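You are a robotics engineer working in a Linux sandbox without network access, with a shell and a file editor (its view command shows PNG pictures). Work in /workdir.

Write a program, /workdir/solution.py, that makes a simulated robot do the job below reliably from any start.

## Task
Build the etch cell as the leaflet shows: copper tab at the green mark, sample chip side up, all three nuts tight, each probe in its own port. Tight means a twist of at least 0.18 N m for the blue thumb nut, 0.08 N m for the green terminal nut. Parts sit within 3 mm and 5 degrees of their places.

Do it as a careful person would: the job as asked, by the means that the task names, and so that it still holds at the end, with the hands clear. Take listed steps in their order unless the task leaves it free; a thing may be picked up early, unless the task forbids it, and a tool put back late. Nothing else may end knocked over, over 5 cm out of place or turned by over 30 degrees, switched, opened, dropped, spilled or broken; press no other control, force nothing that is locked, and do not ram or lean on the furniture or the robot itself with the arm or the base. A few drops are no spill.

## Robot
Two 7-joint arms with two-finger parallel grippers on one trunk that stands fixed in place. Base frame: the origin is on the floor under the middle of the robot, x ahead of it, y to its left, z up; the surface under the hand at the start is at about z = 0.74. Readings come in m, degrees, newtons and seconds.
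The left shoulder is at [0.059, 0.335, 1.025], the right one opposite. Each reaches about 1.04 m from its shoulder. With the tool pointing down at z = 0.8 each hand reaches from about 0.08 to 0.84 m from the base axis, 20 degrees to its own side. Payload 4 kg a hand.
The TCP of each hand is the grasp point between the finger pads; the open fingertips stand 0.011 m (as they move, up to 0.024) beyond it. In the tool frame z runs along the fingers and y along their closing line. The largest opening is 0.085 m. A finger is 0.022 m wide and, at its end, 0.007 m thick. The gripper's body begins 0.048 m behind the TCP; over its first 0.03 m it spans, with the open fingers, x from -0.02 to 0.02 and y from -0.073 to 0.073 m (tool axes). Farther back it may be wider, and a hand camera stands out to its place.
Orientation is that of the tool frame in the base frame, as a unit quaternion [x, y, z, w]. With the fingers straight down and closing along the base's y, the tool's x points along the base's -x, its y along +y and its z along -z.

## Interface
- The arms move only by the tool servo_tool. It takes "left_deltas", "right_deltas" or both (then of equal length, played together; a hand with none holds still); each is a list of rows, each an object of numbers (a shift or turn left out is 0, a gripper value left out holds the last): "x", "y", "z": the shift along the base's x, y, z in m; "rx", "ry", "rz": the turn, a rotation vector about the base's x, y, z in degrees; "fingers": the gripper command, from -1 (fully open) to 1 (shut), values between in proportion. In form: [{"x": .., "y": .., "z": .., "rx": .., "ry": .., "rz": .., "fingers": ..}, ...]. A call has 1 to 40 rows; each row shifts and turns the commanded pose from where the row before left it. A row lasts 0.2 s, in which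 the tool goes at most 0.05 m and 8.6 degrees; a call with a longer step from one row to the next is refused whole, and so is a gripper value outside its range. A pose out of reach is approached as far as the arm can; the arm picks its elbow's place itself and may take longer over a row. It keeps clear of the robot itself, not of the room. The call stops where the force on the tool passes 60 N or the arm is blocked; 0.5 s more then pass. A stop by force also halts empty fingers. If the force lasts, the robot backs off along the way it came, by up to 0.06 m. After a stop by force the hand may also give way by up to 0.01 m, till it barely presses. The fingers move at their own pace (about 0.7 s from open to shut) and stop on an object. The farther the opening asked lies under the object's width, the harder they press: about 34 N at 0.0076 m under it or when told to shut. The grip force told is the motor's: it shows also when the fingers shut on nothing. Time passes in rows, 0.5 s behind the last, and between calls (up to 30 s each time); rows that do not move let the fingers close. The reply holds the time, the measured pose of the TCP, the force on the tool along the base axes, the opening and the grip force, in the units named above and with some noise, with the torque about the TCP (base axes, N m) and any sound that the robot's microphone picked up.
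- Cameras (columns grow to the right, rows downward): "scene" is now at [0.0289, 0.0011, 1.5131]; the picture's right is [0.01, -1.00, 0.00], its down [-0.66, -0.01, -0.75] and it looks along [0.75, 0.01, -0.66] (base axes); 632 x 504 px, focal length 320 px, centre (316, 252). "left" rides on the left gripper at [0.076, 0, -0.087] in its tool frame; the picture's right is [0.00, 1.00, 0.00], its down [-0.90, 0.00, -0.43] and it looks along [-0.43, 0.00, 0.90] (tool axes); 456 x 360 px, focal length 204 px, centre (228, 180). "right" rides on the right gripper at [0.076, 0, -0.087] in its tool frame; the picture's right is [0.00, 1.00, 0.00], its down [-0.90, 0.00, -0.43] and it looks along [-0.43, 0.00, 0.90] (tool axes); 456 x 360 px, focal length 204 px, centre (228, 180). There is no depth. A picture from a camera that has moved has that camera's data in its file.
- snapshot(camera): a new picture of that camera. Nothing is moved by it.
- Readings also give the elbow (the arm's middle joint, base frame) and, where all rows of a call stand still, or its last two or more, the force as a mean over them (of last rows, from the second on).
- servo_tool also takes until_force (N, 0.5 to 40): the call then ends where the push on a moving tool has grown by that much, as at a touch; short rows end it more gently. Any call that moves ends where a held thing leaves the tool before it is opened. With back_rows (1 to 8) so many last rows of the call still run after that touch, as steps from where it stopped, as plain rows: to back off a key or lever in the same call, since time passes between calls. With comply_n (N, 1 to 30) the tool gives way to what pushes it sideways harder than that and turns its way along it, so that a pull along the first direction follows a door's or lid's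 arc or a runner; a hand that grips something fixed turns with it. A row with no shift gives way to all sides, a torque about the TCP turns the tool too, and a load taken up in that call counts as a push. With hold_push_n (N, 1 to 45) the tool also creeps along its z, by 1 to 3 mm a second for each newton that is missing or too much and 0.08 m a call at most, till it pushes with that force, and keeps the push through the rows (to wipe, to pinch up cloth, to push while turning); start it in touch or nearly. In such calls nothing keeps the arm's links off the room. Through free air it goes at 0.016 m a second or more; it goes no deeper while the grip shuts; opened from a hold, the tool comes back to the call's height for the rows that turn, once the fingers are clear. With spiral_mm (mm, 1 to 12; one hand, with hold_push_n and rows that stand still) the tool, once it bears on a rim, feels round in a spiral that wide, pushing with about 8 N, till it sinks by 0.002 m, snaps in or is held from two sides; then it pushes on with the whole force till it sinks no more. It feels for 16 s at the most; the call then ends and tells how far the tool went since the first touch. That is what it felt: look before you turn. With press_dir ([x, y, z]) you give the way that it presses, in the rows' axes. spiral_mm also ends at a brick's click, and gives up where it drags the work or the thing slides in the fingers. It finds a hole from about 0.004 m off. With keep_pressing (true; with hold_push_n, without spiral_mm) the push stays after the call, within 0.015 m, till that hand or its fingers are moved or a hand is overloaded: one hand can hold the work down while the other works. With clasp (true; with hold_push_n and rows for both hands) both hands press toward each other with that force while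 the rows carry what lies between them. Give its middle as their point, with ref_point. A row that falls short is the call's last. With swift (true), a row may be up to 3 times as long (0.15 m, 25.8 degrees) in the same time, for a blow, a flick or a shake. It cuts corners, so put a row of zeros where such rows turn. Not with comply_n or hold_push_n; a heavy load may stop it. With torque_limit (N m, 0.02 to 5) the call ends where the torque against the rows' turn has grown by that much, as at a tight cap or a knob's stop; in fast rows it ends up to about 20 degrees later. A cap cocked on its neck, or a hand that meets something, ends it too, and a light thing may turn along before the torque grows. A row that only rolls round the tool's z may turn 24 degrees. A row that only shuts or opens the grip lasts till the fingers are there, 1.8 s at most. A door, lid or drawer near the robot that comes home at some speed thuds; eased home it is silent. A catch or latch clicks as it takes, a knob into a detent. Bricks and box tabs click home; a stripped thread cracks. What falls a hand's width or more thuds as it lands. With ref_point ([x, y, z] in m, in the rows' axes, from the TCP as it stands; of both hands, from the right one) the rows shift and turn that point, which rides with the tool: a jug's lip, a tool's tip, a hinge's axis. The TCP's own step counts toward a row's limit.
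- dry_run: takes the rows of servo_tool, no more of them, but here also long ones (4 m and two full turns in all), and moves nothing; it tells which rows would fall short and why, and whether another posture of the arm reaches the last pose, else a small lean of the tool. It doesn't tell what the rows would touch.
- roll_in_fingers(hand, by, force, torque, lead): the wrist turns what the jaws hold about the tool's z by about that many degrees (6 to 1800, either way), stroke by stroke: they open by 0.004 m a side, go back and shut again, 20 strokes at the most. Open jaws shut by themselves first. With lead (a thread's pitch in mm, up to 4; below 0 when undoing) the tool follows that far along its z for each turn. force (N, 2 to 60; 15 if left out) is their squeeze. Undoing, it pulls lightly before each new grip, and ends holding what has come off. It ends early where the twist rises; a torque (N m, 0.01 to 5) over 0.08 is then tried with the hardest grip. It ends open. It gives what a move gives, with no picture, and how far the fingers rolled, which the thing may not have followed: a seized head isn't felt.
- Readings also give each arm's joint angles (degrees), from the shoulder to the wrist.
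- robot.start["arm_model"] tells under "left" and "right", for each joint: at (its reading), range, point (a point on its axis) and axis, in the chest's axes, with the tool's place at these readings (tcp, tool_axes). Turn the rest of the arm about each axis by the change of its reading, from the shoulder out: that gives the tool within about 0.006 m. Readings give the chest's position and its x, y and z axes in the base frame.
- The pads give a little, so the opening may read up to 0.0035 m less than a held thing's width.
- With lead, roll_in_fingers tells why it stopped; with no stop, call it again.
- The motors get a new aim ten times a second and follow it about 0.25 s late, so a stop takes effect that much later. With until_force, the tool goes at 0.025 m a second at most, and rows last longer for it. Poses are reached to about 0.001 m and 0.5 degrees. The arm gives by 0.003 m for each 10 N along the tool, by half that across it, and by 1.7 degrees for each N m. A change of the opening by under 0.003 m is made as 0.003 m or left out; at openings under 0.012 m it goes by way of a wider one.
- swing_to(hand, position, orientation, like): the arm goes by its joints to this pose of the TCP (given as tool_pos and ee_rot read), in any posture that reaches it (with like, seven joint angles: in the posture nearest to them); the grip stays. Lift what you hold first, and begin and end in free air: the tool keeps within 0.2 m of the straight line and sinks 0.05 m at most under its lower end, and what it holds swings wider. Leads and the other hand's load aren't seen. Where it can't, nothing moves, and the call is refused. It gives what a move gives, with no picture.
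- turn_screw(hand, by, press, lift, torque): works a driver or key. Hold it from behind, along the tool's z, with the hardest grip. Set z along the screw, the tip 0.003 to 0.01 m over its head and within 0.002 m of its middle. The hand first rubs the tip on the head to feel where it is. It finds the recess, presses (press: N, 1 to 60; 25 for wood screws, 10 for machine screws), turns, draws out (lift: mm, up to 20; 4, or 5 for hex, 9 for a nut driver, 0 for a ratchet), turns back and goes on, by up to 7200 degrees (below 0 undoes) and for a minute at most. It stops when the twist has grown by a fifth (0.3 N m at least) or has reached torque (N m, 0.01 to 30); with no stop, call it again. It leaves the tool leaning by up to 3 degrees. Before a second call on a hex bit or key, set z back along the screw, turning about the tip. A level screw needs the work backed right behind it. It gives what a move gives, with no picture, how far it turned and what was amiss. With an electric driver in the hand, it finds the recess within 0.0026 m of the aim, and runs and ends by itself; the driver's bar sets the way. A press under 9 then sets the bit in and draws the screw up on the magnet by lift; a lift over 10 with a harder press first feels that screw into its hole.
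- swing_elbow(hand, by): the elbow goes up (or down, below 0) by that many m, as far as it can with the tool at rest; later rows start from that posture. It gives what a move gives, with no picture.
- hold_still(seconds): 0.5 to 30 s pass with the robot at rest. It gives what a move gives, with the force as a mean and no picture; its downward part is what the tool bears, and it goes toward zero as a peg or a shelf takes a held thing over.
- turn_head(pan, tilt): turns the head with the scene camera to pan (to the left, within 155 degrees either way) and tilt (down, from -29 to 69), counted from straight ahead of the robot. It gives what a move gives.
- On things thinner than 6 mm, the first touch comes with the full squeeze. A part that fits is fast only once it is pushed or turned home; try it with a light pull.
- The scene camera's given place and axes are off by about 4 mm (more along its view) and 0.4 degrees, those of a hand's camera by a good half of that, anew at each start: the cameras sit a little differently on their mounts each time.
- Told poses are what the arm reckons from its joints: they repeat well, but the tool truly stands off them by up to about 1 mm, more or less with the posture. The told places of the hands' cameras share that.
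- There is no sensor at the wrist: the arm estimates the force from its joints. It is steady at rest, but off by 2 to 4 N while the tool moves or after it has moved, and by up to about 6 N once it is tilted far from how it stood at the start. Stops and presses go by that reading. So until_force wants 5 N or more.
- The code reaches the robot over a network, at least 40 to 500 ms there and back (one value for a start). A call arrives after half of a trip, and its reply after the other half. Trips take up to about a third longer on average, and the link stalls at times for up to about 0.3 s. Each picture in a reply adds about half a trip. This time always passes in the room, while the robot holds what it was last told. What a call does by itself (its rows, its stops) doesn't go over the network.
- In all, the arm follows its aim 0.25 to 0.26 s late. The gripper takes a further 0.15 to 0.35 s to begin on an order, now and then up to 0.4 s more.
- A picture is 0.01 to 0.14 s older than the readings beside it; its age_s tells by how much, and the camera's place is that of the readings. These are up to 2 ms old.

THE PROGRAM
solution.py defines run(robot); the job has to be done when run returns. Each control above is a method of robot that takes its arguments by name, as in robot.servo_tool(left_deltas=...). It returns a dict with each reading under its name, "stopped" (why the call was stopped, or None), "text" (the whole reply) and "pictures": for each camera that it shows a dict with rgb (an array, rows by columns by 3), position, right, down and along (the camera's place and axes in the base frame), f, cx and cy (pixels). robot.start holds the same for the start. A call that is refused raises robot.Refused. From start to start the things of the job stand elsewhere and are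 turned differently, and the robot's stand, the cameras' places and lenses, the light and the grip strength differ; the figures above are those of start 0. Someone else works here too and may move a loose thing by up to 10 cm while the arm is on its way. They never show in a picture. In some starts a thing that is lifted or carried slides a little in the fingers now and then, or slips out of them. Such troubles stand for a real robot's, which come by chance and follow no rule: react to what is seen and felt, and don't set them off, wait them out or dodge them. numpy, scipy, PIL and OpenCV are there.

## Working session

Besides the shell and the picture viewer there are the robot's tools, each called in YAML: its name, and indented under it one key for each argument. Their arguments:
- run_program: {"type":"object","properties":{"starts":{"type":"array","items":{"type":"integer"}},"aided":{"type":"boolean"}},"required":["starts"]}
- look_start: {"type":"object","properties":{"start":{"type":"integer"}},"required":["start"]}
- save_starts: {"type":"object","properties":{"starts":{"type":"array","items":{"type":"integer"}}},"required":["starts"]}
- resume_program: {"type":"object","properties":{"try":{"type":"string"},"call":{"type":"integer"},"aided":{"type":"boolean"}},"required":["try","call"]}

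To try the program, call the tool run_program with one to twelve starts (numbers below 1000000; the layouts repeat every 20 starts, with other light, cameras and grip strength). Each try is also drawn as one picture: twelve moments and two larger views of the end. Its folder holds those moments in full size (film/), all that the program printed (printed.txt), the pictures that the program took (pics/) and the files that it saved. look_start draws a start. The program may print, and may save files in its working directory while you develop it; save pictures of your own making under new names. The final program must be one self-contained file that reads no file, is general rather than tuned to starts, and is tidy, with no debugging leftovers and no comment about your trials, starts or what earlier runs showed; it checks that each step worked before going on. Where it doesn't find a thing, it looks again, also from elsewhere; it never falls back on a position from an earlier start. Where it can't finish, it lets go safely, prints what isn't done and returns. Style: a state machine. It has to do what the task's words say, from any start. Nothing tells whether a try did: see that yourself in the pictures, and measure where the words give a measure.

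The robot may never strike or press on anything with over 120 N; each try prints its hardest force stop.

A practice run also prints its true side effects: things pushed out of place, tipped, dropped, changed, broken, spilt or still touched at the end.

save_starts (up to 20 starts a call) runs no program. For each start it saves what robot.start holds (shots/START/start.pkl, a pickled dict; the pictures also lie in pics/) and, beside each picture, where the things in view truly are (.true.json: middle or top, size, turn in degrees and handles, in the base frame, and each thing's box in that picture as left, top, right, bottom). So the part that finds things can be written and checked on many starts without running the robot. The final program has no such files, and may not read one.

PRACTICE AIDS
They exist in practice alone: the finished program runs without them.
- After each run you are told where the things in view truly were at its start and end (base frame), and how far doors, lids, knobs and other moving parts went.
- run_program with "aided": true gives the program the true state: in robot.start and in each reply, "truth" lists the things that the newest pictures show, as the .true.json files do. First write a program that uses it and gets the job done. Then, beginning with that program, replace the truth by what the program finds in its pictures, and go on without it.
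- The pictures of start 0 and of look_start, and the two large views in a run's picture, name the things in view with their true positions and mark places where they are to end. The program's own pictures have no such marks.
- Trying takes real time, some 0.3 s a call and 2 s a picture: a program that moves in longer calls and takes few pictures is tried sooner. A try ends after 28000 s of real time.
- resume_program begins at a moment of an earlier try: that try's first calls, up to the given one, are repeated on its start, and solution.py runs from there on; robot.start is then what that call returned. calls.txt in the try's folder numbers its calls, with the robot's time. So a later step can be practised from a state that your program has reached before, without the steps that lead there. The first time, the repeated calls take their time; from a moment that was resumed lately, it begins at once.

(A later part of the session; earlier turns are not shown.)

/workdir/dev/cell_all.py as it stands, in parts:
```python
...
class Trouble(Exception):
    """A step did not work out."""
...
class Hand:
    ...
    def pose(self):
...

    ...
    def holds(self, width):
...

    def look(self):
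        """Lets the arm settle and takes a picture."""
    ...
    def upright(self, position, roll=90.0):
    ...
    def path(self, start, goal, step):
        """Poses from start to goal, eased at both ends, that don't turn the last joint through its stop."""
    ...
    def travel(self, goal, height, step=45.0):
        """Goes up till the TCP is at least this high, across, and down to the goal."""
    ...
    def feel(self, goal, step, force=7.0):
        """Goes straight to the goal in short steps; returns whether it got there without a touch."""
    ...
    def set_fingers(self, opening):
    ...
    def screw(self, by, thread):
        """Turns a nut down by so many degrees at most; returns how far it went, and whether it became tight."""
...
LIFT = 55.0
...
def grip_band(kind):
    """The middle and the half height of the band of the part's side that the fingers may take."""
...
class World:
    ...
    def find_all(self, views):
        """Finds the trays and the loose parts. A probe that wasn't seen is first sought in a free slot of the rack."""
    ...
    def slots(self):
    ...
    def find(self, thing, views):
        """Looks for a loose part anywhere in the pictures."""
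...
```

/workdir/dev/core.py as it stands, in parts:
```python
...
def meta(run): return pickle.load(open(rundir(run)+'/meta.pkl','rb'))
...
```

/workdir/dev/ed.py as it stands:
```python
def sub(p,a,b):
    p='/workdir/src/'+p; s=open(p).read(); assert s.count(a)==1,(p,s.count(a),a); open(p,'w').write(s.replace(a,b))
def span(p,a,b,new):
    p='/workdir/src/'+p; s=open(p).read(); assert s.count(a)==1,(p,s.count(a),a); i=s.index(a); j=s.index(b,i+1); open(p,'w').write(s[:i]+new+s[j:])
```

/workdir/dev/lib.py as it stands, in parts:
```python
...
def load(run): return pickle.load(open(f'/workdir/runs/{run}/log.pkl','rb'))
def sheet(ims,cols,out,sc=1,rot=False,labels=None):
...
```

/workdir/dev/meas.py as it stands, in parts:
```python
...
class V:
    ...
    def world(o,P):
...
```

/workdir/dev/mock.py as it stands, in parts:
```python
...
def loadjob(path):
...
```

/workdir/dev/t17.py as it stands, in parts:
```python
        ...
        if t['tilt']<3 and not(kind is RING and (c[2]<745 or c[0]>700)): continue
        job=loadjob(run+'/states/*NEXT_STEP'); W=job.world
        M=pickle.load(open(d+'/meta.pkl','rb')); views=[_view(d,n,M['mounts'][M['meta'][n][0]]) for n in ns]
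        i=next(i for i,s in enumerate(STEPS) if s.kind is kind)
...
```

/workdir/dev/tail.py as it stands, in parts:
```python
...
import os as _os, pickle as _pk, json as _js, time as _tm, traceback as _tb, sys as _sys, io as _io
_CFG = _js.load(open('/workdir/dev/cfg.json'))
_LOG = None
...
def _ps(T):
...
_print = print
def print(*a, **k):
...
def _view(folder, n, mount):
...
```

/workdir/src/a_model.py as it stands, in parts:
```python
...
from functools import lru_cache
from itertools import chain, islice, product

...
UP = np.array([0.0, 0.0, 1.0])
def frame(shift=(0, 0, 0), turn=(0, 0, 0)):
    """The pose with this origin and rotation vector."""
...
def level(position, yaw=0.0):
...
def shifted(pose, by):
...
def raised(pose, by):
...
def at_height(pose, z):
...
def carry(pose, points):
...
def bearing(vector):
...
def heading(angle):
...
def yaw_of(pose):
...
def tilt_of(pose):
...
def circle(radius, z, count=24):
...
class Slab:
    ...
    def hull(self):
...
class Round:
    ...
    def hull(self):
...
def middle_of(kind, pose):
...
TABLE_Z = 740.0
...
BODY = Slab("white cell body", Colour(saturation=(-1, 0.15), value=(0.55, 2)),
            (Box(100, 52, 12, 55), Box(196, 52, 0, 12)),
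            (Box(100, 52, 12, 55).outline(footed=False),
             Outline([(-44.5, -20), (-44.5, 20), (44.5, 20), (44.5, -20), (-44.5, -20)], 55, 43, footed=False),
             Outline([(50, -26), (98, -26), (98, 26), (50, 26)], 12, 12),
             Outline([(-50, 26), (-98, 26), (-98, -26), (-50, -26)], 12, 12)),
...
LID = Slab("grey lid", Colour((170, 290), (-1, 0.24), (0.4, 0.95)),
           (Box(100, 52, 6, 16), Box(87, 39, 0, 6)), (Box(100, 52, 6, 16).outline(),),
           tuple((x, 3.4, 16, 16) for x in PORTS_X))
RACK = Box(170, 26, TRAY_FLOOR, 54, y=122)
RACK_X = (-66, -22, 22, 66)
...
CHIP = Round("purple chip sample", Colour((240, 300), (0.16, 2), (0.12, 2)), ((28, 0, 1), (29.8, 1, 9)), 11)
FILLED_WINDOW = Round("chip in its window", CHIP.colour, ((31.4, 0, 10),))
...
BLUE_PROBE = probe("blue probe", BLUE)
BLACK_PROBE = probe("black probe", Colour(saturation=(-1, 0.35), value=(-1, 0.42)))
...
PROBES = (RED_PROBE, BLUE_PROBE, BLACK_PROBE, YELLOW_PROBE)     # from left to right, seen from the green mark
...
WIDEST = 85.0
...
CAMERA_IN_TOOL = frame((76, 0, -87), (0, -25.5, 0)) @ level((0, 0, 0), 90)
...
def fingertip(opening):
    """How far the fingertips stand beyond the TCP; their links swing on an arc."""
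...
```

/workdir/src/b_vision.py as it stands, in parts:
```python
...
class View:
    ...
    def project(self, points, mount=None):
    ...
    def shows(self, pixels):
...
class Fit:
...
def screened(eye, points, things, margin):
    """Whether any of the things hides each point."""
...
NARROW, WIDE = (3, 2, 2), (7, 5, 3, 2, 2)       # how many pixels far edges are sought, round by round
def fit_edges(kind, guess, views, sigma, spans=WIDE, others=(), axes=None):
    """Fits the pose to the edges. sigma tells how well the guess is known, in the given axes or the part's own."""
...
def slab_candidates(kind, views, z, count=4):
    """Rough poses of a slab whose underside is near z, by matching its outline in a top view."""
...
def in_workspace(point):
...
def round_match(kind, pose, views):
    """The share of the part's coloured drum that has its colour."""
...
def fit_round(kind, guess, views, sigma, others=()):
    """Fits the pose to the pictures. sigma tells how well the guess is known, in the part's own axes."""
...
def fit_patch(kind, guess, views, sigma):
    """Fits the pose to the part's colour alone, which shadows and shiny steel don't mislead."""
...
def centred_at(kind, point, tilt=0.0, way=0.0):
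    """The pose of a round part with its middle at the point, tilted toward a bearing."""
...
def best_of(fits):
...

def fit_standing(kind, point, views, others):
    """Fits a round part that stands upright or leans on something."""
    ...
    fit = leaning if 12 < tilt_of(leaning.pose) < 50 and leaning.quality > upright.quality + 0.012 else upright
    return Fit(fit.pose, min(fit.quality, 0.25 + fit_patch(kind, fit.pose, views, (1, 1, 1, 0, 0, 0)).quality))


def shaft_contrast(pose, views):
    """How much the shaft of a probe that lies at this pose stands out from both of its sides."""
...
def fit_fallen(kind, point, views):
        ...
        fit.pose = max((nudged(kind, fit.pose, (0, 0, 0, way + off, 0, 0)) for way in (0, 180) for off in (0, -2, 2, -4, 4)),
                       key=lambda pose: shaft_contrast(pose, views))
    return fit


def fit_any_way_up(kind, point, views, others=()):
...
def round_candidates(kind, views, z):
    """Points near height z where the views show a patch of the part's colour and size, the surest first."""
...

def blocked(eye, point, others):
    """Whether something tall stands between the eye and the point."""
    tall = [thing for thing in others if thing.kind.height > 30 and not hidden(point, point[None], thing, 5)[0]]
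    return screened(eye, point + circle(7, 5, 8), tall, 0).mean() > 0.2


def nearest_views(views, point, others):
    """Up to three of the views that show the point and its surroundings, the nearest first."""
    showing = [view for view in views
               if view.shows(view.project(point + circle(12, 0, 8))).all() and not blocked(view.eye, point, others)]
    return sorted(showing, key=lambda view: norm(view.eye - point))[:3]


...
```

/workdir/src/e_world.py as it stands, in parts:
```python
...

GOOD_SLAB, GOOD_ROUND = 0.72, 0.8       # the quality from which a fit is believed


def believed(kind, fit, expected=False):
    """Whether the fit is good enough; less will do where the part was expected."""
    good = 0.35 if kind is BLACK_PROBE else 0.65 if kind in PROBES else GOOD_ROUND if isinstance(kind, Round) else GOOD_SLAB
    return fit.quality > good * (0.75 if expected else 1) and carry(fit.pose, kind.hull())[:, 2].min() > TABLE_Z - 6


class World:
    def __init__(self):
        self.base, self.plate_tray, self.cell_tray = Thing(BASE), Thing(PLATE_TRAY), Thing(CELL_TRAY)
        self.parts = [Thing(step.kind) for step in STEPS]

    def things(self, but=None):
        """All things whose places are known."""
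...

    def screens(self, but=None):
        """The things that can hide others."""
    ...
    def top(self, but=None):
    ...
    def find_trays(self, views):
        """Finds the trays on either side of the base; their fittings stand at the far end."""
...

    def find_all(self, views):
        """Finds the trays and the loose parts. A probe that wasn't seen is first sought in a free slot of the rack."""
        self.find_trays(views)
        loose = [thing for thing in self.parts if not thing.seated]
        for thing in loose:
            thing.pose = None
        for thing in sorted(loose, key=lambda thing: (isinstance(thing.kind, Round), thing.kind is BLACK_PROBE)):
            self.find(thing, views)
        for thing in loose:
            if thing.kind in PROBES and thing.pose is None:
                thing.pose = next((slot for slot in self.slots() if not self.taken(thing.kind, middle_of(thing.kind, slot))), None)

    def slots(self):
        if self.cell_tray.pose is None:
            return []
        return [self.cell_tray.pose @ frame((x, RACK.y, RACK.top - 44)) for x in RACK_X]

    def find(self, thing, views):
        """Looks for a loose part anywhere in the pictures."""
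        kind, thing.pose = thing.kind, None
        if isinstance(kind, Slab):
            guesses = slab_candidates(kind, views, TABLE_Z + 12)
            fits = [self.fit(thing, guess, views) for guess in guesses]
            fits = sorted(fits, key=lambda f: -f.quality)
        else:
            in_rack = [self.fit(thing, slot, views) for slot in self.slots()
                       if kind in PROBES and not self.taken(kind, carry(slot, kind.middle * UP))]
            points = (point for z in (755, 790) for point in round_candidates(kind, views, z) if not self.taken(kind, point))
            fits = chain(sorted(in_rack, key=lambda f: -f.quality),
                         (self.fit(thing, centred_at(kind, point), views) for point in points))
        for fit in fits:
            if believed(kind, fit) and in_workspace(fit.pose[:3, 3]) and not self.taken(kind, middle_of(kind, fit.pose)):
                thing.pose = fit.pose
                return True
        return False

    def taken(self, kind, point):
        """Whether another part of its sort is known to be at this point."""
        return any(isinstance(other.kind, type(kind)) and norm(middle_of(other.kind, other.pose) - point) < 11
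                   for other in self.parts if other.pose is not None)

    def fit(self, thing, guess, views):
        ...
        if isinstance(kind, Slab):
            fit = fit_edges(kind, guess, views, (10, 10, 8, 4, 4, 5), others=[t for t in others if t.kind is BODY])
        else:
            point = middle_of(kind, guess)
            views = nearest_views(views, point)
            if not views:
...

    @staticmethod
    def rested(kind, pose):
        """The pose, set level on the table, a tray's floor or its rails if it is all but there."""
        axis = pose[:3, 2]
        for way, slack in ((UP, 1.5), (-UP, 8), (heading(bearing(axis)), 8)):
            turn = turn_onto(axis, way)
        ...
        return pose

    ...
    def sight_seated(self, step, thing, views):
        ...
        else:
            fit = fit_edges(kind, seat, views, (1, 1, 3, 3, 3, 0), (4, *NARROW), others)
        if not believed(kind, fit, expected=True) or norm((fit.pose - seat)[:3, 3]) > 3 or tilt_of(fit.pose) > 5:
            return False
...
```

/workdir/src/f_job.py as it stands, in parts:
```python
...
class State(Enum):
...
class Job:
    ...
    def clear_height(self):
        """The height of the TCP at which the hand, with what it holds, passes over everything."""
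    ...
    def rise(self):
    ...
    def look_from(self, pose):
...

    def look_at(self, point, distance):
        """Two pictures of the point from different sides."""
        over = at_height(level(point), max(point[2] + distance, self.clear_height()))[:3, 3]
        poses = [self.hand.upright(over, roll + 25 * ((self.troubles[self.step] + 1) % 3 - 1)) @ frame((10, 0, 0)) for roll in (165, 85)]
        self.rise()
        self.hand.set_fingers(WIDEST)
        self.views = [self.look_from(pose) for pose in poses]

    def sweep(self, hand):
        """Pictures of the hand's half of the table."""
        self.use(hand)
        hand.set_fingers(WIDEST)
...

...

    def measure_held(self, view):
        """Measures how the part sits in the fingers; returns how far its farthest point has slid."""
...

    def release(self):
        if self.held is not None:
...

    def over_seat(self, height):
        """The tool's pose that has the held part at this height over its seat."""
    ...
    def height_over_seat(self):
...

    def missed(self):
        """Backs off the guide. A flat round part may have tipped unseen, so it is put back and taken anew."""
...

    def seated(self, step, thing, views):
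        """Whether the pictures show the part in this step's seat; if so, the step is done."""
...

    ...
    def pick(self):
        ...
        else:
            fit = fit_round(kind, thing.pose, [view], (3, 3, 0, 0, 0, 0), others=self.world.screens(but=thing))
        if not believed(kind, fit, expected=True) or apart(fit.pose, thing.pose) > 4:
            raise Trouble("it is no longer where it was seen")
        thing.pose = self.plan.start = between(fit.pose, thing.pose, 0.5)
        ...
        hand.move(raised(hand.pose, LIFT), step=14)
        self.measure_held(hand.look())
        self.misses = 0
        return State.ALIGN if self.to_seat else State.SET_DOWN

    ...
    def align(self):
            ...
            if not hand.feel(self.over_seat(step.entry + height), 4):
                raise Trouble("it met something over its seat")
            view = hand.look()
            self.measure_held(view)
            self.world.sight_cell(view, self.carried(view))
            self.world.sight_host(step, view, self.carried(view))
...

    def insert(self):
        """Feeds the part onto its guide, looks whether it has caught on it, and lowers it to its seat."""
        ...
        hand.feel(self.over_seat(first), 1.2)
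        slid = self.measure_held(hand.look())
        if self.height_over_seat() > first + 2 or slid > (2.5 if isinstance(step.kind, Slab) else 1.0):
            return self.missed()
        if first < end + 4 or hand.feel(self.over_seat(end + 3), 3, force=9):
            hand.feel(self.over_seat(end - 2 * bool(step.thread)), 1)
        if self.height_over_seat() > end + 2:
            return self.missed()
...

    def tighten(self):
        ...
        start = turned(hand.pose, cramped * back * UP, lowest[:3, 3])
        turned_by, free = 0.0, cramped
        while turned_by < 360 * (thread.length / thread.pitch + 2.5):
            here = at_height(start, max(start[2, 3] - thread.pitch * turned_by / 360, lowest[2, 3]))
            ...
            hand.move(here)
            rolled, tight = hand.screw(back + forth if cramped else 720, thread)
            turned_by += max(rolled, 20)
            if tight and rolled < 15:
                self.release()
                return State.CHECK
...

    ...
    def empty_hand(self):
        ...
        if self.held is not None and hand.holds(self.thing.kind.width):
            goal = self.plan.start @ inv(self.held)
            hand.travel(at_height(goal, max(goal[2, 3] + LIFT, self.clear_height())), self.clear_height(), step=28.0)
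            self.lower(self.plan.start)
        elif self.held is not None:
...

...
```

```bash
cd /workdir/dev; cat > /tmp/e1.py <<'EOF'
import sys; sys.path.insert(0,'/workdir/dev')
from ed import *
span('b_vision.py','def blocked(eye','\n\n# ----','''def blocked(eye, point, others):
    """Whether something stands between the eye and the point."""
    return screened(eye, point + circle(7, 5, 8), others, -1).mean() > 0.3


def nearest_views(views, point, others):
    """Up to three of the views that show the point and its surroundings, the nearest first."""
    showing = [view for view in views if view.shows(view.project(point + circle(12, 0, 8))).all()]
    clear = [view for view in showing if not blocked(view.eye, point, others)]
    return sorted(clear or showing, key=lambda view: norm(view.eye - point))[:3]
''')
span('e_world.py','def believed(','\n\nclass World','''def believed(kind, fit, expected=False):
    """Whether the fit is good enough; less will do where the part was expected."""
    good = GOOD_ROUND if isinstance(kind, Round) else GOOD_SLAB
    if kind in PROBES and tilt_of(fit.pose) < 45:
        good = GOOD_BLACK_PROBE if kind is BLACK_PROBE else GOOD_PROBE
    return fit.quality > good * (0.75 if expected else 1) and carry(fit.pose, kind.hull())[:, 2].min() > TABLE_Z - 6
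''')
sub('e_world.py','''GOOD_SLAB, GOOD_ROUND = 0.72, 0.8       # the quality from which a fit is believed
''','''# The quality from which a fit is believed. Standing probes show only their heads, and the black one little contrast.
GOOD_SLAB, GOOD_ROUND, GOOD_PROBE, GOOD_BLACK_PROBE = 0.72, 0.8, 0.65, 0.35
''')
sub('e_world.py','''            fit = fit_edges(kind, guess, views, (10, 10, 8, 4, 4, 5), others=[t for t in others if t.kind is BODY])
''','''            others = [other for other in others if other.kind is BODY]
            flat = fit_edges(kind, level(guess[:3, 3], yaw_of(guess)), views, (10, 10, 8, 0, 0, 5), others=others)
            fit = best_of(fit_edges(kind, pose, views, (10, 10, 8, 4, 4, 5), others=others) for pose in (guess, flat.pose))
            fit = fit if fit.quality > flat.quality + 0.02 or tilt_of(fit.pose) < 5 else flat
''')
sub('e_world.py','nearest_views(views, point)','nearest_views(views, point, others)')
sub('e_world.py','(heading(bearing(axis)), 8))','(heading(bearing(axis)), 12))')
sub('e_world.py','''            fit = fit_edges(kind, seat, views, (1, 1, 3, 3, 3, 0), (4, *NARROW), others)
''','''            fit = fit_edges(FILLED_WINDOW if kind is CHIP else kind, seat, views, (1, 1, 3, 3, 3, 0), (4, *NARROW), others)
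''')
span('f_job.py','    def look_at(self','    def sweep(','''    def look_at(self, point, distance):
        """Two pictures of the point, from sides where nothing stands in the way."""
        over = at_height(level(point), max(point[2] + distance, self.clear_height()))[:3, 3]
        change = 20 * ((self.troubles[self.step] + 1) % 3 - 1)
        poses = [self.hand.upright(over, roll + change) @ frame((10, 0, 0)) for roll in (165, 85, 235, 45)]
        poses.sort(key=lambda pose: blocked((pose @ CAMERA_IN_TOOL)[:3, 3], point, self.world.screens(but=self.thing)))
        self.rise()
        self.hand.set_fingers(WIDEST)
        self.views = [self.look_from(pose) for pose in poses[:2]]

''')
EOF
python3 /tmp/e1.py; cat t15.py; cat t16.py | head -30; cat crop.py
```

```text
from core import *
K={'purple':CHIP,'orange':RING,'blue':THUMB_NUT,'green':TERMINAL_NUT}
worst={}
for d in sorted(glob.glob('/workdir/runs/019_*'))[int(sys.argv[1])::2]:
    run=d.split('/')[-1]; M=meta(run)
    for ns,t in pickle.load(open(d+'/looks.pkl','rb')):
        kind=K[t['name'].split()[0]]; views=[getview(run,n,M) for n in ns]; c=1000*np.array(t['centre'])
        pt=np.array([c[0]+3,c[1]-3,755]); t0=time.time()
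        b=fit_any_way_up(kind,pt,views); t0=time.time()-t0
        e=carry(b.pose,(10 if kind is CHIP else kind.height)/2*UP)-c
        if t['tilt']>3 or tilt_of(b.pose)>1 or b.quality<.9 or norm(e[:2])>1.2:
            s=fit_standing(kind,pt,views,())
            print(run[-3:],ns[0],kind.name[:8],'true tilt %d yaw %d'%(t['tilt'],t['yaw']),'| q%.3f tilt %.0f brg %.0f err'%(b.quality,tilt_of(b.pose),bearing(b.pose[:3,2])),np.round(e,1),'standing q%.2f t%.0f'%(s.quality,tilt_of(s.pose)),'%.1fs'%t0)
from core import *
def axis(T): return 'mid %s axis bearing %.0f tilt %.0f'%(middle_of(K,T),bearing(T[:3,2]),tilt_of(T))
for run,ns,k,pt in [('018_start21',(741,744),'green terminal nut',(490,0,751)),('018_start21',(748,751),'green terminal nut',(583,-20,770)),('018_start21',(741,),'green terminal nut',(590,-18,755)),('018_start20',(950,953),'red probe',(731,-360,755)),('018_start20',(957,960),'red probe',(734,-357,755)),('018_start20',(989,995),'red probe',(734,-357,755))]:
    M=meta(run); views=[getview(run,n,M) for n in ns]; K=KINDS[k]; t=time.time()
    f=fit_any_way_up(K,np.array(pt,float),views); print(run,ns,'q%.3f'%f.quality,axis(f.pose),'%.1fs'%(time.time()-t))
# crop.py BATCH cols half scale start:n[:kindprefix][n]... : crops round the fitted part; magenta = model, yellow = traced edges; 'n' suffix = bare
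from core import *
B=sys.argv[1]; half=int(sys.argv[3]); sc=float(sys.argv[4]); ims=[]; lab=[]
for a in sys.argv[5:]:
    bare=a.endswith('!'); p=a.rstrip('!').split(':'); run='%s_start%s'%(B,p[0]); n=int(p[1]); M=meta(run); v=getview(run,n,M)
    fs=[f for f in M['fits'] if n in f[2] and (f[1].startswith(p[2]) if len(p)>2 else f[1]!='base')]
    if fs and len(p)==2: fs=[f for f in fs if f[1]==fs[0][1]]
    if fs: k=KINDS[fs[-1][1]]; P=fs[-1][4]; c=v.project(middle_of(k,P)); q=fs[-1][5]
    else: k=None; c=v.project(carry(v.tool,(0,0,28))); q=0
    e=k and not bare and (slab_edges if isinstance(k,Slab) else round_edges)(k,P,v,2)
    v.rgb=np.float32(v.raw); im=overlay(v,[(k,P)] if e else [],sc)
    if e:
        for u in (e.pixels+.5)*sc-.5: cv2.circle(im,tuple(np.int32(np.round(u))),1,(255,255,0),-1)
    h=int(half*sc); im=cv2.copyMakeBorder(im,h,h,h,h,0); x,y=np.int32(np.clip(c,0,(455,359))*sc)
    ims.append(im[y:y+2*h,x:x+2*h]); lab.append('%s q%.2f'%(a,q))
sheet(ims,int(sys.argv[2]),'/workdir/pics/a.png',1,True,lab)
```

```bash
cd /workdir/dev; ls ../shots | tr '\n' ' '; ls ../shots/1 ../shots/1/pics; python3 - <<'EOF'
import json,pickle,glob
a=json.load(open(glob.glob('/workdir/shots/1/pics/*scene.true.json')[0]))
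a=a if isinstance(a,list) else a.get('things',a)
for t in a: print({k:v for k,v in t.items() if k!='box'})
b=pickle.load(open('/workdir/runs/019_start101/truth.pkl','rb'))
for t in b[:6]: print(t['name'],t['centre'])
EOF
ls ../runs/018_start20 | head -20
```

```text
0 1 10 11 12 13 14 15 16 17 18 19 2 3 4 5 6 7 8 9 ../shots/1:
pics
start.pkl

../shots/1/pics:
000_left.json
000_left.png
000_left.true.json
000_right.json
000_right.png
000_right.true.json
000_scene.json
000_scene.png
000_scene.true.json
{'name': 'etch cell base', 'centre': [0.667, -0.028, 0.779], 'size': [0.23, 0.15, 0.078], 'yaw': -89.0, 'tilt': 0, 'foot_top_z': [0.74, 0.818]}
{'name': 'copper contact plate', 'centre': [0.576, 0.301, 0.765], 'size': [0.196, 0.084, 0.019], 'yaw': -98.0, 'tilt': 5, 'foot_top_z': [0.747, 0.783]}
{'name': 'beige sample plate', 'centre': [0.672, 0.235, 0.761], 'size': [0.196, 0.048, 0.01], 'yaw': -90.0, 'tilt': 0, 'foot_top_z': [0.756, 0.766]}
{'name': 'purple chip sample', 'centre': [0.525, 0.155, 0.753], 'size': [0.03, 0.03, 0.01], 'yaw': -90.0, 'tilt': 0, 'foot_top_z': [0.748, 0.758]}
{'name': 'black seal plate', 'centre': [0.75, 0.235, 0.758], 'size': [0.196, 0.044, 0.005], 'yaw': -90.0, 'tilt': 0, 'foot_top_z': [0.756, 0.761]}
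{'name': 'white cell body', 'centre': [0.685, -0.295, 0.775], 'size': [0.196, 0.052, 0.055], 'yaw': -90.0, 'tilt': 0, 'foot_top_z': [0.748, 0.803]}
{'name': 'orange spacer ring', 'centre': [0.608, -0.341, 0.75], 'size': [0.022, 0.022, 0.005], 'yaw': 25.0, 'tilt': 0, 'foot_top_z': [0.748, 0.753]}
{'name': 'orange spacer ring', 'centre': [0.58, -0.394, 0.75], 'size': [0.022, 0.022, 0.005], 'yaw': -122.0, 'tilt': 0, 'foot_top_z': [0.748, 0.753]}
{'name': 'grey cell lid', 'centre': [0.595, -0.233, 0.756], 'size': [0.1, 0.052, 0.016], 'yaw': -90.0, 'tilt': 0, 'foot_top_z': [0.748, 0.764]}
{'name': 'red counter electrode', 'centre': [0.762, -0.317, 0.787], 'size': [0.014, 0.014, 0.075], 'yaw': -90.0, 'tilt': 0, 'foot_top_z': [0.75, 0.825]}
{'name': 'blue reference electrode', 'centre': [0.762, -0.229, 0.787], 'size': [0.014, 0.014, 0.075], 'yaw': -90.0, 'tilt': 0, 'foot_top_z': [0.75, 0.825]}
{'name': 'black heat probe', 'centre': [0.762, -0.361, 0.787], 'size': [0.014, 0.014, 0.075], 'yaw': -90.0, 'tilt': 0, 'foot_top_z': [0.75, 0.825]}
{'name': 'yellow gas tube', 'centre': [0.762, -0.273, 0.787], 'size': [0.014, 0.014, 0.075], 'yaw': -90.0, 'tilt': 0, 'foot_top_z': [0.75, 0.825]}
{'name': 'blue thumb nut', 'centre': [0.535, -0.323, 0.756], 'size': [0.027, 0.027, 0.016], 'yaw': 90.0, 'tilt': 0, 'foot_top_z': [0.748, 0.764]}
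{'name': 'blue thumb nut', 'centre': [0.535, -0.381, 0.756], 'size': [0.027, 0.027, 0.016], 'yaw': 90.0, 'tilt': 0, 'foot_top_z': [0.748, 0.764]}
{'name': 'green terminal nut', 'centre': [0.466, 0.357, 0.75], 'size': [0.022, 0.022, 0.016], 'yaw': 79.0, 'tilt': 90, 'foot_top_z': [0.736, 0.765]}
etch cell base [0.667, -0.028, 0.779]
copper contact plate [0.576, 0.301, 0.765]
beige sample plate [0.672, 0.235, 0.761]
purple chip sample [0.525, 0.155, 0.753]
black seal plate [0.75, 0.235, 0.758]
white cell body [0.685, -0.295, 0.775]
calls.txt
film
film.png
log.txt
meta.pkl
pics
printed.txt
solution.py
states
views
```

```bash
cd /workdir/dev; cat > tsurv.py <<'EOF'
# tsurv.py GLOB part parts : redo the survey's search on the recorded pictures and list what is off
import mock,glob,os,pickle,sys,time,json,re
def truth(start):
    out=[]
    for f in sorted(glob.glob('/workdir/shots/%d/pics/*.true.json'%(start%20)),key=lambda f:'scene' not in f):
        a=json.load(open(f)); a=a if isinstance(a,list) else a['things']
        for t in a:
            if 'centre' in t and not any(u['name']==t['name'] and norm(np.subtract(u['centre'],t['centre']))<.005 for u in out): out.append(t)
    return out
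def same(kind,t):
    a,b=kind.name.split(),t['name'].split()
    return a[0]==b[0] and (kind in PROBES)==(abs(t['size'][2]-.075)<.002)
for d in sorted(glob.glob('/workdir/runs/'+sys.argv[1]))[int(sys.argv[2])::int(sys.argv[3])]:
    run=d.split('/')[-1]; T=truth(int(run.split('start')[1]))
    f=sorted(glob.glob(d+'/states/*NEXT_STEP'))[0]; job=loadjob(f[len('/workdir/runs/'):]); W=job.world
    M=pickle.load(open(d+'/meta.pkl','rb')); ns=sorted(n for n in M['meta'] if n<=int(os.path.basename(f)[:4]))
    views=[_view(d,n,M['mounts'][M['meta'][n][0]]) for n in ns[:4]+ns[8:12]]
    t0=time.time(); W.find_all(views); out=[]
    for p in W.parts:
        if p.pose is None: out.append(p.kind.name+' MISSING'); continue
        h=carry(p.pose,p.kind.hull()); c=carry(p.pose,(p.kind.hull().max(0)+p.kind.hull().min(0))/2)
        ts=[t for t in T if same(p.kind,t)]
        if not ts: out.append(p.kind.name+' no truth'); continue
        t=min(ts,key=lambda t:norm(1000*np.array(t['centre'])-c)); e=c-1000*np.array(t['centre'])
        if norm(e)>4 or abs(tilt_of(p.pose)-t['tilt'])>6: out.append('%s err %s tilt %.0f/%d'%(p.kind.name,np.round(e),tilt_of(p.pose),t['tilt']))
    _print(run,'%.0fs'%(time.time()-t0),'; '.join(out))
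EOF
(timeout 560 python3 tsurv.py '01[89]_*' 0 2 > /tmp/s0.txt 2>&1 &) ; timeout 560 python3 tsurv.py '01[89]_*' 1 2 > /tmp/s1.txt 2>&1; sleep 15; cat /tmp/s0.txt /tmp/s1.txt | sort | cut -c1-260
```

```text
018_start20 22s grey lid err [ 91. -46.  -2.] tilt 4/0; yellow probe err [-12.   2.  17.] tilt 90/0
018_start21 23s yellow probe err [-1.  2.  3.] tilt 90/0
018_start22 19s 
018_start23 20s 
018_start25 22s blue probe err [-164.  743.  -32.] tilt 90/0
018_start26 23s blue thumb nut err [1. 1. 2.] tilt 165/180
018_start35 22s blue probe err [ 16. -23.   8.] tilt 90/0
018_start39 19s green terminal nut err [-3. -0. -0.] tilt 23/0
019_start101 28s blue probe err [-4.  8. 10.] tilt 90/0
019_start104 22s yellow probe err [ 23. -22.   9.] tilt 90/0
019_start105 29s blue probe err [ 20. -20.  10.] tilt 90/0
019_start106 23s blue thumb nut err [-1. -0.  2.] tilt 165/180; green terminal nut err [-1.  1. -1.] tilt 26/90
019_start108 26s orange ring MISSING; blue probe err [-198.  739.  -24.] tilt 90/0
019_start109 22s orange ring err [-1.  1.  3.] tilt 14/0
019_start110 22s orange ring err [-2.  0.  4.] tilt 0/0
019_start111 30s blue probe err [ 18. -24.   9.] tilt 90/0
019_start112 21s 
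019_start113 21s 
019_start114 15s 
019_start118 32s black probe err [ 71. 286. -11.] tilt 90/0
```

```bash
cd /workdir/dev; cat > t19.py <<'EOF'
import mock,glob,os,pickle,sys,time,json,re
exec(open('tsurv.py').read().split('for d in sorted')[0].split('\n',2)[2])
for d in sorted(glob.glob('/workdir/runs/01[89]_*'))[int(sys.argv[1])::2]:
    run=d.split('/')[-1]; T=truth(int(run.split('start')[1]))
    f=sorted(glob.glob(d+'/states/*NEXT_STEP'))[0]; job=loadjob(f[len('/workdir/runs/'):]); W=job.world
    M=pickle.load(open(d+'/meta.pkl','rb')); ns=sorted(n for n in M['meta'] if n<=int(os.path.basename(f)[:4]))
    views=[_view(d,n,M['mounts'][M['meta'][n][0]]) for n in ns[:4]+ns[8:12]]
    out=[]
    for p in W.parts:
        if p.kind not in PROBES: continue
        t=[t for t in T if same(p.kind,t)][0]; c=1000*np.array(t['centre'])
        S=sorted(W.slots(),key=lambda s:norm(s[:2,3]-c[:2])); qs=[]
        for s in S:
            oth=[o for o in W.screens() if o.kind not in PROBES]
            vs=nearest_views(views,middle_of(p.kind,s),oth)
            a=fit_round(p.kind,s,vs,(3,3,0,0,0,0),oth); b=fit_patch(p.kind,s,vs,(3,3,0,0,0,0))
            qs.append((a.quality,b.quality,round_match(p.kind,a.pose,vs)))
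        qs=np.array(qs); out.append('%s %d %.2f %.2f %.2f (%.2f %.2f %.2f)'%(p.kind.name[:3],len(vs),*qs[0],*qs[1:].max(0)))
    _print(run[-3:],' | '.join(out))
EOF
(timeout 560 python3 t19.py 0 > /tmp/s0.txt 2>&1 &) ; timeout 560 python3 t19.py 1 > /tmp/s1.txt 2>&1; sleep 5; cat /tmp/s0.txt /tmp/s1.txt | sort | cut -c1-260
```

```text
                                   ~~~~~~~~~~~^^^^^^^^^^^^^^^^^^
                                   ~~~~~~~~~~~^^^^^^^^^^^^^^^^^^
    matches = np.concatenate([kind.colour.paled(0.4).match(view.colours(points)) for view in views])
    matches = np.concatenate([kind.colour.paled(0.4).match(view.colours(points)) for view in views])
    qs.append((a.quality,b.quality,round_match(p.kind,a.pose,vs)))
    qs.append((a.quality,b.quality,round_match(p.kind,a.pose,vs)))
  File "/workdir/dev/cell_all.py", line 800, in round_match
  File "/workdir/dev/cell_all.py", line 800, in round_match
  File "/workdir/dev/t19.py", line 17, in <module>
  File "/workdir/dev/t19.py", line 17, in <module>
Traceback (most recent call last):
Traceback (most recent call last):
ValueError: need at least one array to concatenate
ValueError: need at least one array to concatenate
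```

```bash
cd /workdir/dev; sed -i 's/            a=fit_round(p.kind,s,vs/            if not vs: qs.append((0,0,0)); continue\n            a=fit_round(p.kind,s,vs/; s/p.kind.name\[:3\],len(vs)/p.kind.name[:3],len(nearest_views(views,middle_of(p.kind,S[0]),oth))/' t19.py
(timeout 560 python3 t19.py 0 > /tmp/s0.txt 2>&1 &) ; timeout 560 python3 t19.py 1 > /tmp/s1.txt 2>&1; sleep 5; cat /tmp/s0.txt /tmp/s1.txt | sort | cut -c1-260 | sed 's/0\././g'
```

```text
101 yel 1 .91 .97 .99 (.37 .00 .18) | bla 3 .50 .43 .73 (.00 .19 .00) | blu 0 .00 .00 .00 (.00 -22.55 .00) | red 2 .89 .93 .84 (.00 .00 .00)
104 yel 0 .00 .00 .00 (.28 -3.60 .14) | bla 2 .48 .50 .67 (.05 .19 .03) | blu 2 .86 .92 .92 (.00 .00 .00) | red 1 .92 .93 .86 (.00 .00 .00)
105 yel 1 .85 .96 .99 (.39 .00 .19) | bla 3 .48 .42 .73 (.00 .19 .00) | blu 0 .00 .00 .00 (.00 -22.53 .00) | red 2 .85 .94 .86 (.00 .00 .00)
106 yel 2 .89 .94 1.00 (.18 -3.11 .09) | bla 3 .46 .42 .80 (.04 .11 .03) | blu 1 .83 .93 .92 (.13 -14.76 .06) | red 3 .88 .93 .87 (.00 -2.89 .00)
108 yel 1 .88 .95 1.00 (.35 .00 .16) | bla 3 .47 .43 .74 (.00 .20 .00) | blu 0 .00 .00 .00 (.20 -2.17 .10) | red 2 .89 .94 .89 (.00 .00 .00)
109 yel 2 .87 .95 .99 (.22 -1.77 .11) | bla 3 .43 .44 .74 (.00 .13 .00) | blu 1 .77 .95 .85 (.00 -16.09 .00) | red 3 .87 .92 .85 (.00 -2.81 .00)
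110 yel 1 .93 .97 1.00 (.25 -3.68 .12) | bla 3 .53 .41 .77 (.00 .11 .00) | blu 1 .77 .88 1.00 (.09 -23.05 .05) | red 2 .88 .93 .84 (.00 -6.13 .00)
111 yel 1 .91 .96 1.00 (.29 .00 .14) | bla 3 .48 .42 .75 (.00 .21 .00) | blu 0 .00 .00 .00 (.00 -21.43 .00) | red 2 .87 .92 .84 (.00 .00 .00)
112 yel 1 .90 .97 1.00 (.29 -3.41 .15) | bla 3 .47 .41 .76 (.03 .20 .02) | blu 1 .70 .92 .94 (.04 -22.15 .02) | red 2 .84 .94 .79 (.00 -12.44 .00)
113 yel 2 .88 .94 1.00 (.26 -2.02 .13) | bla 3 .44 .44 .78 (.14 .15 .08) | blu 1 .89 .94 .92 (.00 -16.45 .00) | red 3 .89 .92 .82 (.00 -2.76 .00)
114 yel 2 .88 .95 .99 (.17 -2.20 .07) | bla 3 .46 .50 .88 (.04 .13 .02) | blu 1 .92 .95 .92 (.00 -15.34 .00) | red 3 .89 .92 .85 (.00 -2.80 .00)
118 yel 2 .89 .95 1.00 (.82 -12.30 .80) | bla 1 .35 .42 .79 (.01 .14 .01) | blu 1 .92 .93 .92 (.00 -19.50 .00) | red 2 .84 .89 .69 (.00 -21.99 .00)
t20 yel 0 .00 .00 .00 (.13 -3.06 .06) | bla 3 .51 .47 .84 (.00 .28 .00) | blu 1 .76 .95 1.00 (.01 .00 .01) | red 2 .87 .94 .90 (.00 .00 .00)
t21 yel 0 .00 .00 .00 (.23 -2.15 .11) | bla 3 .51 .44 .82 (.00 .25 .00) | blu 1 .77 .95 1.00 (.00 .00 .00) | red 2 .88 .94 .86 (.00 .00 .00)
t22 yel 1 .89 .97 1.00 (.37 -2.20 .18) | bla 3 .50 .41 .68 (.06 .22 .04) | blu 1 .81 .91 .79 (.00 -22.52 .00) | red 2 .87 .91 .80 (.00 -7.08 .00)
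t23 yel 2 .86 .98 1.00 (.37 -1.93 .17) | bla 3 .50 .41 .75 (.04 .19 .03) | blu 2 .82 .93 .95 (.00 -23.23 .00) | red 2 .87 .92 .88 (.00 -7.03 .00)
t25 yel 1 .88 .96 1.00 (.38 -1.68 .19) | bla 3 .46 .41 .71 (.00 .19 .00) | blu 1 .63 .93 1.00 (.00 -22.80 .00) | red 2 .87 .93 .87 (.00 -6.24 .00)
t26 yel 2 .89 .96 1.00 (.31 -1.81 .15) | bla 3 .45 .39 .66 (.03 .11 .02) | blu 2 .80 .94 .95 (.00 -17.95 .00) | red 3 .89 .90 .85 (.00 -2.55 .00)
t35 yel 1 .92 .98 .99 (.33 .00 .17) | bla 3 .48 .39 .63 (.00 .21 .00) | blu 0 .00 .00 .00 (.00 -22.31 .00) | red 2 .84 .91 .80 (.00 .00 .00)
t39 yel 1 .91 .96 1.00 (.22 -2.86 .10) | bla 3 .52 .44 .84 (.01 .32 .01) | blu 2 .83 .95 1.00 (.13 -22.88 .06) | red 2 .88 .95 .86 (.00 -3.48 .00)
```

```bash
cd /workdir/dev; cat > t20.py <<'EOF'
import mock,glob,os,pickle,sys,time,json,re
from lib import sheet
ims=[];lab=[]
for run,kind in (('018_start25',BLUE_PROBE),('018_start20',LID),('019_start118',BLACK_PROBE)):
    d='/workdir/runs/'+run
    f=sorted(glob.glob(d+'/states/*NEXT_STEP'))[0]; job=loadjob(f[len('/workdir/runs/'):]); W=job.world
    M=pickle.load(open(d+'/meta.pkl','rb')); ns=sorted(n for n in M['meta'] if n<=int(os.path.basename(f)[:4]))
    views=[_view(d,n,M['mounts'][M['meta'][n][0]]) for n in ns[:4]+ns[8:12]]
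    th=[p for p in W.parts if p.kind is kind][0]
    if kind is LID:
        for g in slab_candidates(kind,views,TABLE_Z+12):
            f=W.fit(th,g,views); _print(_ps(g),_ps(f.pose),f.quality)
    if kind is BLUE_PROBE: W.slots=lambda:[]
    W.find(th,views); _print(run,_ps(th.pose))
    if th.pose is None: continue
    for v in nearest_views(views,middle_of(kind,th.pose),[])[:2]:
        im=v.rgb.astype(np.uint8).copy()
        for u in v.project(carry(th.pose,kind.hull())): cv2.circle(im,tuple(np.int32(u)),0,(255,0,255),-1)
        ims.append(im); lab.append(run)
sheet(ims,3,'/workdir/pics/a.png',1,True,lab)
EOF
python3 t20.py
```

```text
018_start25 [635.4 518.8 755.0 y-83.2 t90.0]
[594.0 -232.0 752.0 y92.0 t0.0] [595.5 -232.2 748.0 y90.0 t0.0] 0.8735955056179775
[694.0 -276.0 752.0 y104.0 t0.0] [685.3 -278.3 745.6 y90.9 t3.7] 0.9354838709677419
[698.0 -300.0 752.0 y84.0 t0.0] [698.0 -300.0 752.0 y84.0 t0.0] 0.0
[690.0 -336.0 752.0 y84.0 t0.0] [685.1 -342.1 748.0 y89.7 t0.0] 0.7889908256880734
018_start20 [685.3 -278.3 745.6 y90.9 t3.7]
019_start118 [846.5 60.2 775.9 y159.3 t90.0]
```

View /workdir/pics/a.png

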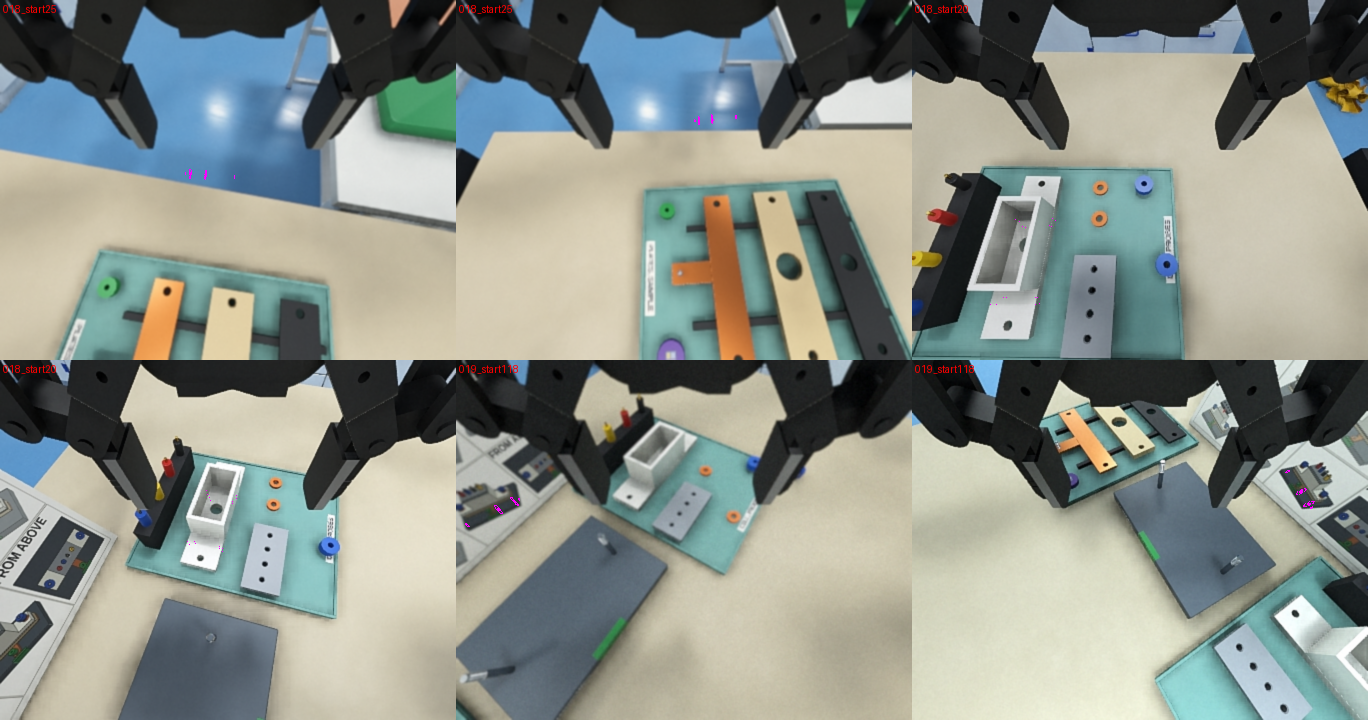

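```bash
cd /workdir/dev; cat > /tmp/e2.py <<'EOF'
import sys; sys.path.insert(0,'/workdir/dev')
from ed import *
span('e_world.py','    def find_all(self','    @staticmethod','''    def find_all(self, views):
        """Finds the trays and the loose parts. A probe that wasn't seen is first sought in a free slot of the rack."""
        self.find_trays(views)
        loose = [thing for thing in self.parts if not thing.seated]
        for thing in loose:
            thing.pose = None
        for thing in sorted(loose, key=lambda thing: (isinstance(thing.kind, Round), thing.kind is not BODY)):
            (self.find_in_rack if thing.kind in PROBES else self.find)(thing, views)
        for thing in loose:
            if thing.kind in PROBES and thing.pose is None:
                thing.pose = next((slot for slot in self.slots() if not self.taken(thing.kind, slot)), None)

    def slots(self):
        if self.cell_tray.pose is None:
            return []
        return [self.cell_tray.pose @ frame((x, RACK.y, RACK.top - 44)) for x in RACK_X]

    def find(self, thing, views):
        """Looks for a loose part anywhere in the pictures; returns whether it was found."""
        kind, thing.pose = thing.kind, None
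        if isinstance(kind, Slab):
            fits = [self.fit(thing, guess, views) for guess in slab_candidates(kind, views, TABLE_Z + 12)]
            return self.accept(thing, sorted(fits, key=lambda fit: -fit.quality))
        if kind in PROBES and self.find_in_rack(thing, views):
            return True
        guesses = (centred_at(kind, point) for z in (755, 790) for point in round_candidates(kind, views, z))
        return self.accept(thing, (self.fit(thing, guess, views) for guess in guesses if not self.taken(kind, guess)))

    def find_in_rack(self, thing, views):
        fits = [self.fit_in_slot(thing, slot, views) for slot in self.slots()]
        return self.accept(thing, sorted(fits, key=lambda fit: -fit.quality))

    def accept(self, thing, fits):
        """Gives the thing the pose of the first fit that can be believed; returns whether there was one."""
        thing.pose = next((fit.pose for fit in fits if believed(thing.kind, fit) and in_workspace(fit.pose[:3, 3])
                           and not self.taken(thing.kind, fit.pose)), None)
        return thing.pose is not None

    def taken(self, kind, pose):
        """Whether a part at this pose would be inside something, or where another part of its sort is."""
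        point = middle_of(kind, pose)
        return any(inside(point, thing) for thing in self.things() if isinstance(thing.kind, Slab)) or any(
            isinstance(other.kind, type(kind)) and norm(middle_of(other.kind, other.pose) - point) < 11
            for other in self.parts if other.pose is not None)

    def fit(self, thing, guess, views):
        """Fits a loose part that is within a centimetre of the guess."""
        kind, others = thing.kind, self.screens(but=thing)
        if isinstance(kind, Slab):
            others = [other for other in others if other.kind is BODY]
            flat = fit_edges(kind, level(guess[:3, 3], yaw_of(guess)), views, (10, 10, 8, 0, 0, 5), others=others)
            fit = best_of(fit_edges(kind, pose, views, (10, 10, 8, 4, 4, 5), others=others) for pose in (guess, flat.pose))
            fit = fit if fit.quality > flat.quality + 0.02 or tilt_of(fit.pose) < 5 else flat
            return Fit(self.rested(kind, fit.pose), fit.quality)
        point = middle_of(kind, guess)
        for slot in self.slots() if kind in PROBES else ():
            if norm((slot[:3, 3] - point)[:2]) < 40 and believed(kind, fit := self.fit_in_slot(thing, slot, views)):
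                return fit
        views = nearest_views(views, point, others)
        fit = fit_any_way_up(kind, point, views, others) if views else Fit(guess, 0.0)
        return Fit(self.rested(kind, fit.pose), fit.quality)

    def fit_in_slot(self, thing, slot, views):
        kind, others = thing.kind, [other for other in self.screens() if other.kind not in PROBES]
        views = nearest_views(views, middle_of(kind, slot), others)
        return confirmed(kind, fit_round(kind, slot, views, (3, 3, 0, 0, 0, 0), others), views)

''')
sub('e_world.py','''

class World:''','''

def inside(point, thing):
    """Whether the point lies well within the thing's outline, and well under its top."""
    x, y, z = carry(inv(thing.pose), point)
    return any(min(box.length / 2 - abs(x - box.x), box.width / 2 - abs(y - box.y), box.top - z) > 7 for box in thing.kind.boxes)


class World:''')
sub('b_vision.py','''def fit_standing(''','''def confirmed(kind, fit, views):
    """The fit, with its quality lowered unless the part's colour fills its shape."""
    return Fit(fit.pose, min(fit.quality, 0.25 + fit_patch(kind, fit.pose, views, (1, 1, 1, 0, 0, 0)).quality))


def fit_standing(''')
sub('b_vision.py','''    return Fit(fit.pose, min(fit.quality, 0.25 + fit_patch(kind, fit.pose, views, (1, 1, 1, 0, 0, 0)).quality))


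def shaft''','''    return confirmed(kind, fit, views)


def shaft''')
sub('b_vision.py','''                       key=lambda pose: shaft_contrast(pose, views))
''','''                       key=lambda pose: shaft_contrast(pose, views))
        fit.quality *= min(1.0, shaft_contrast(fit.pose, views) / 20)
''')
sub('a_model.py','from itertools import chain, islice, product','from itertools import islice, product')
EOF
python3 /tmp/e2.py; sed -i "s/'%.1fs'%(time.time()-t))/'contrast %.0f'%shaft_contrast(f.pose,views),'%.1fs'%(time.time()-t))/" t16.py; python3 t16.py
(timeout 500 python3 tsurv.py '01[89]_*' 0 2 > /tmp/s0.txt 2>&1 &) ; timeout 500 python3 tsurv.py '01[89]_*' 1 2 > /tmp/s1.txt 2>&1; sleep 15; cat /tmp/s0.txt /tmp/s1.txt | sort | cut -c1-260
```

```text
018_start21 (741, 744) q0.981 mid [491.52  -0.21 751.03] axis bearing 60 tilt 90 contrast 10 1.2s
018_start21 (748, 751) q0.419 mid [593.51 -19.18 757.31] axis bearing -14 tilt 101 contrast 7 1.3s
018_start21 (741,) q0.627 mid [594.69 -14.61 761.44] axis bearing -6 tilt 86 contrast 42 0.7s
018_start20 (950, 953) q0.977 mid [ 732.04 -360.44  756.3 ] axis bearing -86 tilt 89 contrast 69 0.7s
018_start20 (957, 960) q0.982 mid [ 731.82 -361.16  754.97] axis bearing -85 tilt 87 contrast 65 0.7s
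018_start20 (989, 995) q0.973 mid [ 731.81 -360.84  755.14] axis bearing -92 tilt 89 contrast 46 0.7s
018_start20 20s yellow probe err [2. 4. 0.] tilt 0/0
018_start21 21s 
018_start22 19s 
018_start23 20s 
018_start25 19s 
018_start26 23s blue thumb nut err [1. 1. 2.] tilt 165/180
018_start35 20s 
018_start39 19s green terminal nut err [-3. -0. -0.] tilt 23/0
019_start101 20s 
019_start104 19s 
019_start105 18s 
019_start106 22s blue thumb nut err [-1. -0.  2.] tilt 165/180; green terminal nut err [-1.  1. -1.] tilt 26/90
019_start108 21s orange ring MISSING
019_start109 21s orange ring err [-1.  1.  3.] tilt 14/0
019_start110 20s orange ring err [-2.  0.  4.] tilt 0/0
019_start111 18s 
019_start112 22s 
019_start113 22s 
019_start114 23s 
019_start118 24s 
```

```bash
cd /workdir/dev; cat > /tmp/e3.py <<'EOF'
import sys; sys.path.insert(0,'/workdir/dev')
from ed import *
span('f_job.py','    def measure_held(self','    def release(','''    def check_hold(self):
        if not self.hand.holds(self.thing.kind.width):
            raise Trouble("it is no longer in the fingers")

    def sight_held(self, view, doubt=0.6):
        """The held part's pose by a picture. doubt tells how far along the pads it may sit from where it is taken to."""
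        self.check_hold()
        kind, before = self.thing.kind, view.tool @ self.held
        pads = view.tool @ frame((fingertip(kind.width) - grip_band(kind)[1]) * UP)
        slab = isinstance(kind, Slab)
        fit = fit_edges(kind, before, [view], (4, 0.4, 3, 0.5, 4, 0.4) if slab else (doubt, 0.2, 0, 0, 0, 0), axes=pads)
        if not believed(kind, fit) or not slab and norm((fit.pose - before)[:3, 3]) > doubt + 0.8:
            # One picture hardly tells a round part's depth, so that is only left free once it seems to have slid.
            sigma = (4, 0.4, 4, 0.5, 6, 0.4) if slab else (doubt, 0.2, 4, 0, 4, 0)
            slid = best_of(fit_edges(kind, shifted(before, z * pads[:3, 2]), [view], sigma, axes=pads) for z in (0, 4, -4, 8))
            fit = slid if slid.quality > fit.quality - 0.02 * believed(kind, slid) else fit
        if not believed(kind, fit, expected=True):
            raise Trouble("it does not sit in the fingers as it should")
        return fit.pose

    def measure_held(self, view, doubt=0.6):
        self.held = inv(view.tool) @ self.sight_held(view, doubt)

    def caught(self):
        """Whether the held part has caught on something, and been pushed up in the fingers."""
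        view, hull = self.hand.look(), self.thing.kind.hull()
        return (carry(self.sight_held(view), hull) - carry(view.tool @ self.held, hull))[:, 2].max() > 2.2

''')
span('f_job.py','    def missed(self','    def seated(','''    def missed(self, again=True):
        """Backs off the guide, to try again or to put the part back and take it anew."""
        self.misses += 1
        self.hand.feel(at_height(self.hand.pose, self.over_seat(self.step.entry + 10)[2, 3]), 3, force=25)
        if self.misses > 3 or not again:
            raise Trouble("it does not go in")
        return State.ALIGN

''')
sub('f_job.py','''        else:
            fit = fit_round(kind, thing.pose, [view], (3, 3, 0, 0, 0, 0), others=self.world.screens(but=thing))
''','''        elif tilt_of(thing.pose) < 50:
            fit = fit_round(kind, thing.pose, [view], (3, 3, 0, 0, 0, 0), others=self.world.screens(but=thing))
        else:
            fit = fit_patch(kind, thing.pose, [view], np.abs(thing.pose[:3, :3].T @ UP - 1).tolist())
''')
sub('f_job.py','''        self.measure_held(hand.look())
        self.misses = 0''','''        self.measure_held(hand.look(), doubt=1.5)
        self.misses = 0''')
sub('f_job.py','''                raise Trouble("it met something over its seat")
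            view = hand.look()
            self.measure_held(view)
''','''                return self.missed()
            view = hand.look()
            self.check_hold()
''')
sub('f_job.py','''        slid = self.measure_held(hand.look())
        if self.height_over_seat() > first + 2 or slid > (2.5 if isinstance(step.kind, Slab) else 1.0):
            return self.missed()
''','''        if self.caught():
            return self.missed(again=isinstance(step.kind, Slab))
        if self.height_over_seat() > first + 2:
            return self.missed()
''')
sub('f_job.py','''        turned_by, free = 0.0, cramped
''','''        turned_by, free, tight = 0.0, cramped, False
''')
sub('f_job.py','''            rolled, tight = hand.screw(back + forth if cramped else 720, thread)
            turned_by += max(rolled, 20)
            if tight and rolled < 15:
''','''            was_tight, (rolled, tight) = tight, hand.screw(back + forth if cramped else 720, thread)
            turned_by += max(rolled, 20)
            if was_tight and tight and rolled < 60:     # the pads may ride over a corner of the knob before they bite
''')
sub('f_job.py','''            goal = self.plan.start @ inv(self.held)
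            hand.travel(at_height(goal, max(goal[2, 3] + LIFT, self.clear_height())), self.clear_height(), step=28.0)
''','''            hand.travel(raised(self.plan.start @ inv(self.held), LIFT), self.clear_height(), step=28.0)
''')
EOF
python3 /tmp/e3.py; grep -n "fit_patch(kind, thing.pose" ../src/f_job.py
```

```text
305:            fit = fit_patch(kind, thing.pose, [view], np.abs(thing.pose[:3, :3].T @ UP - 1).tolist())
```

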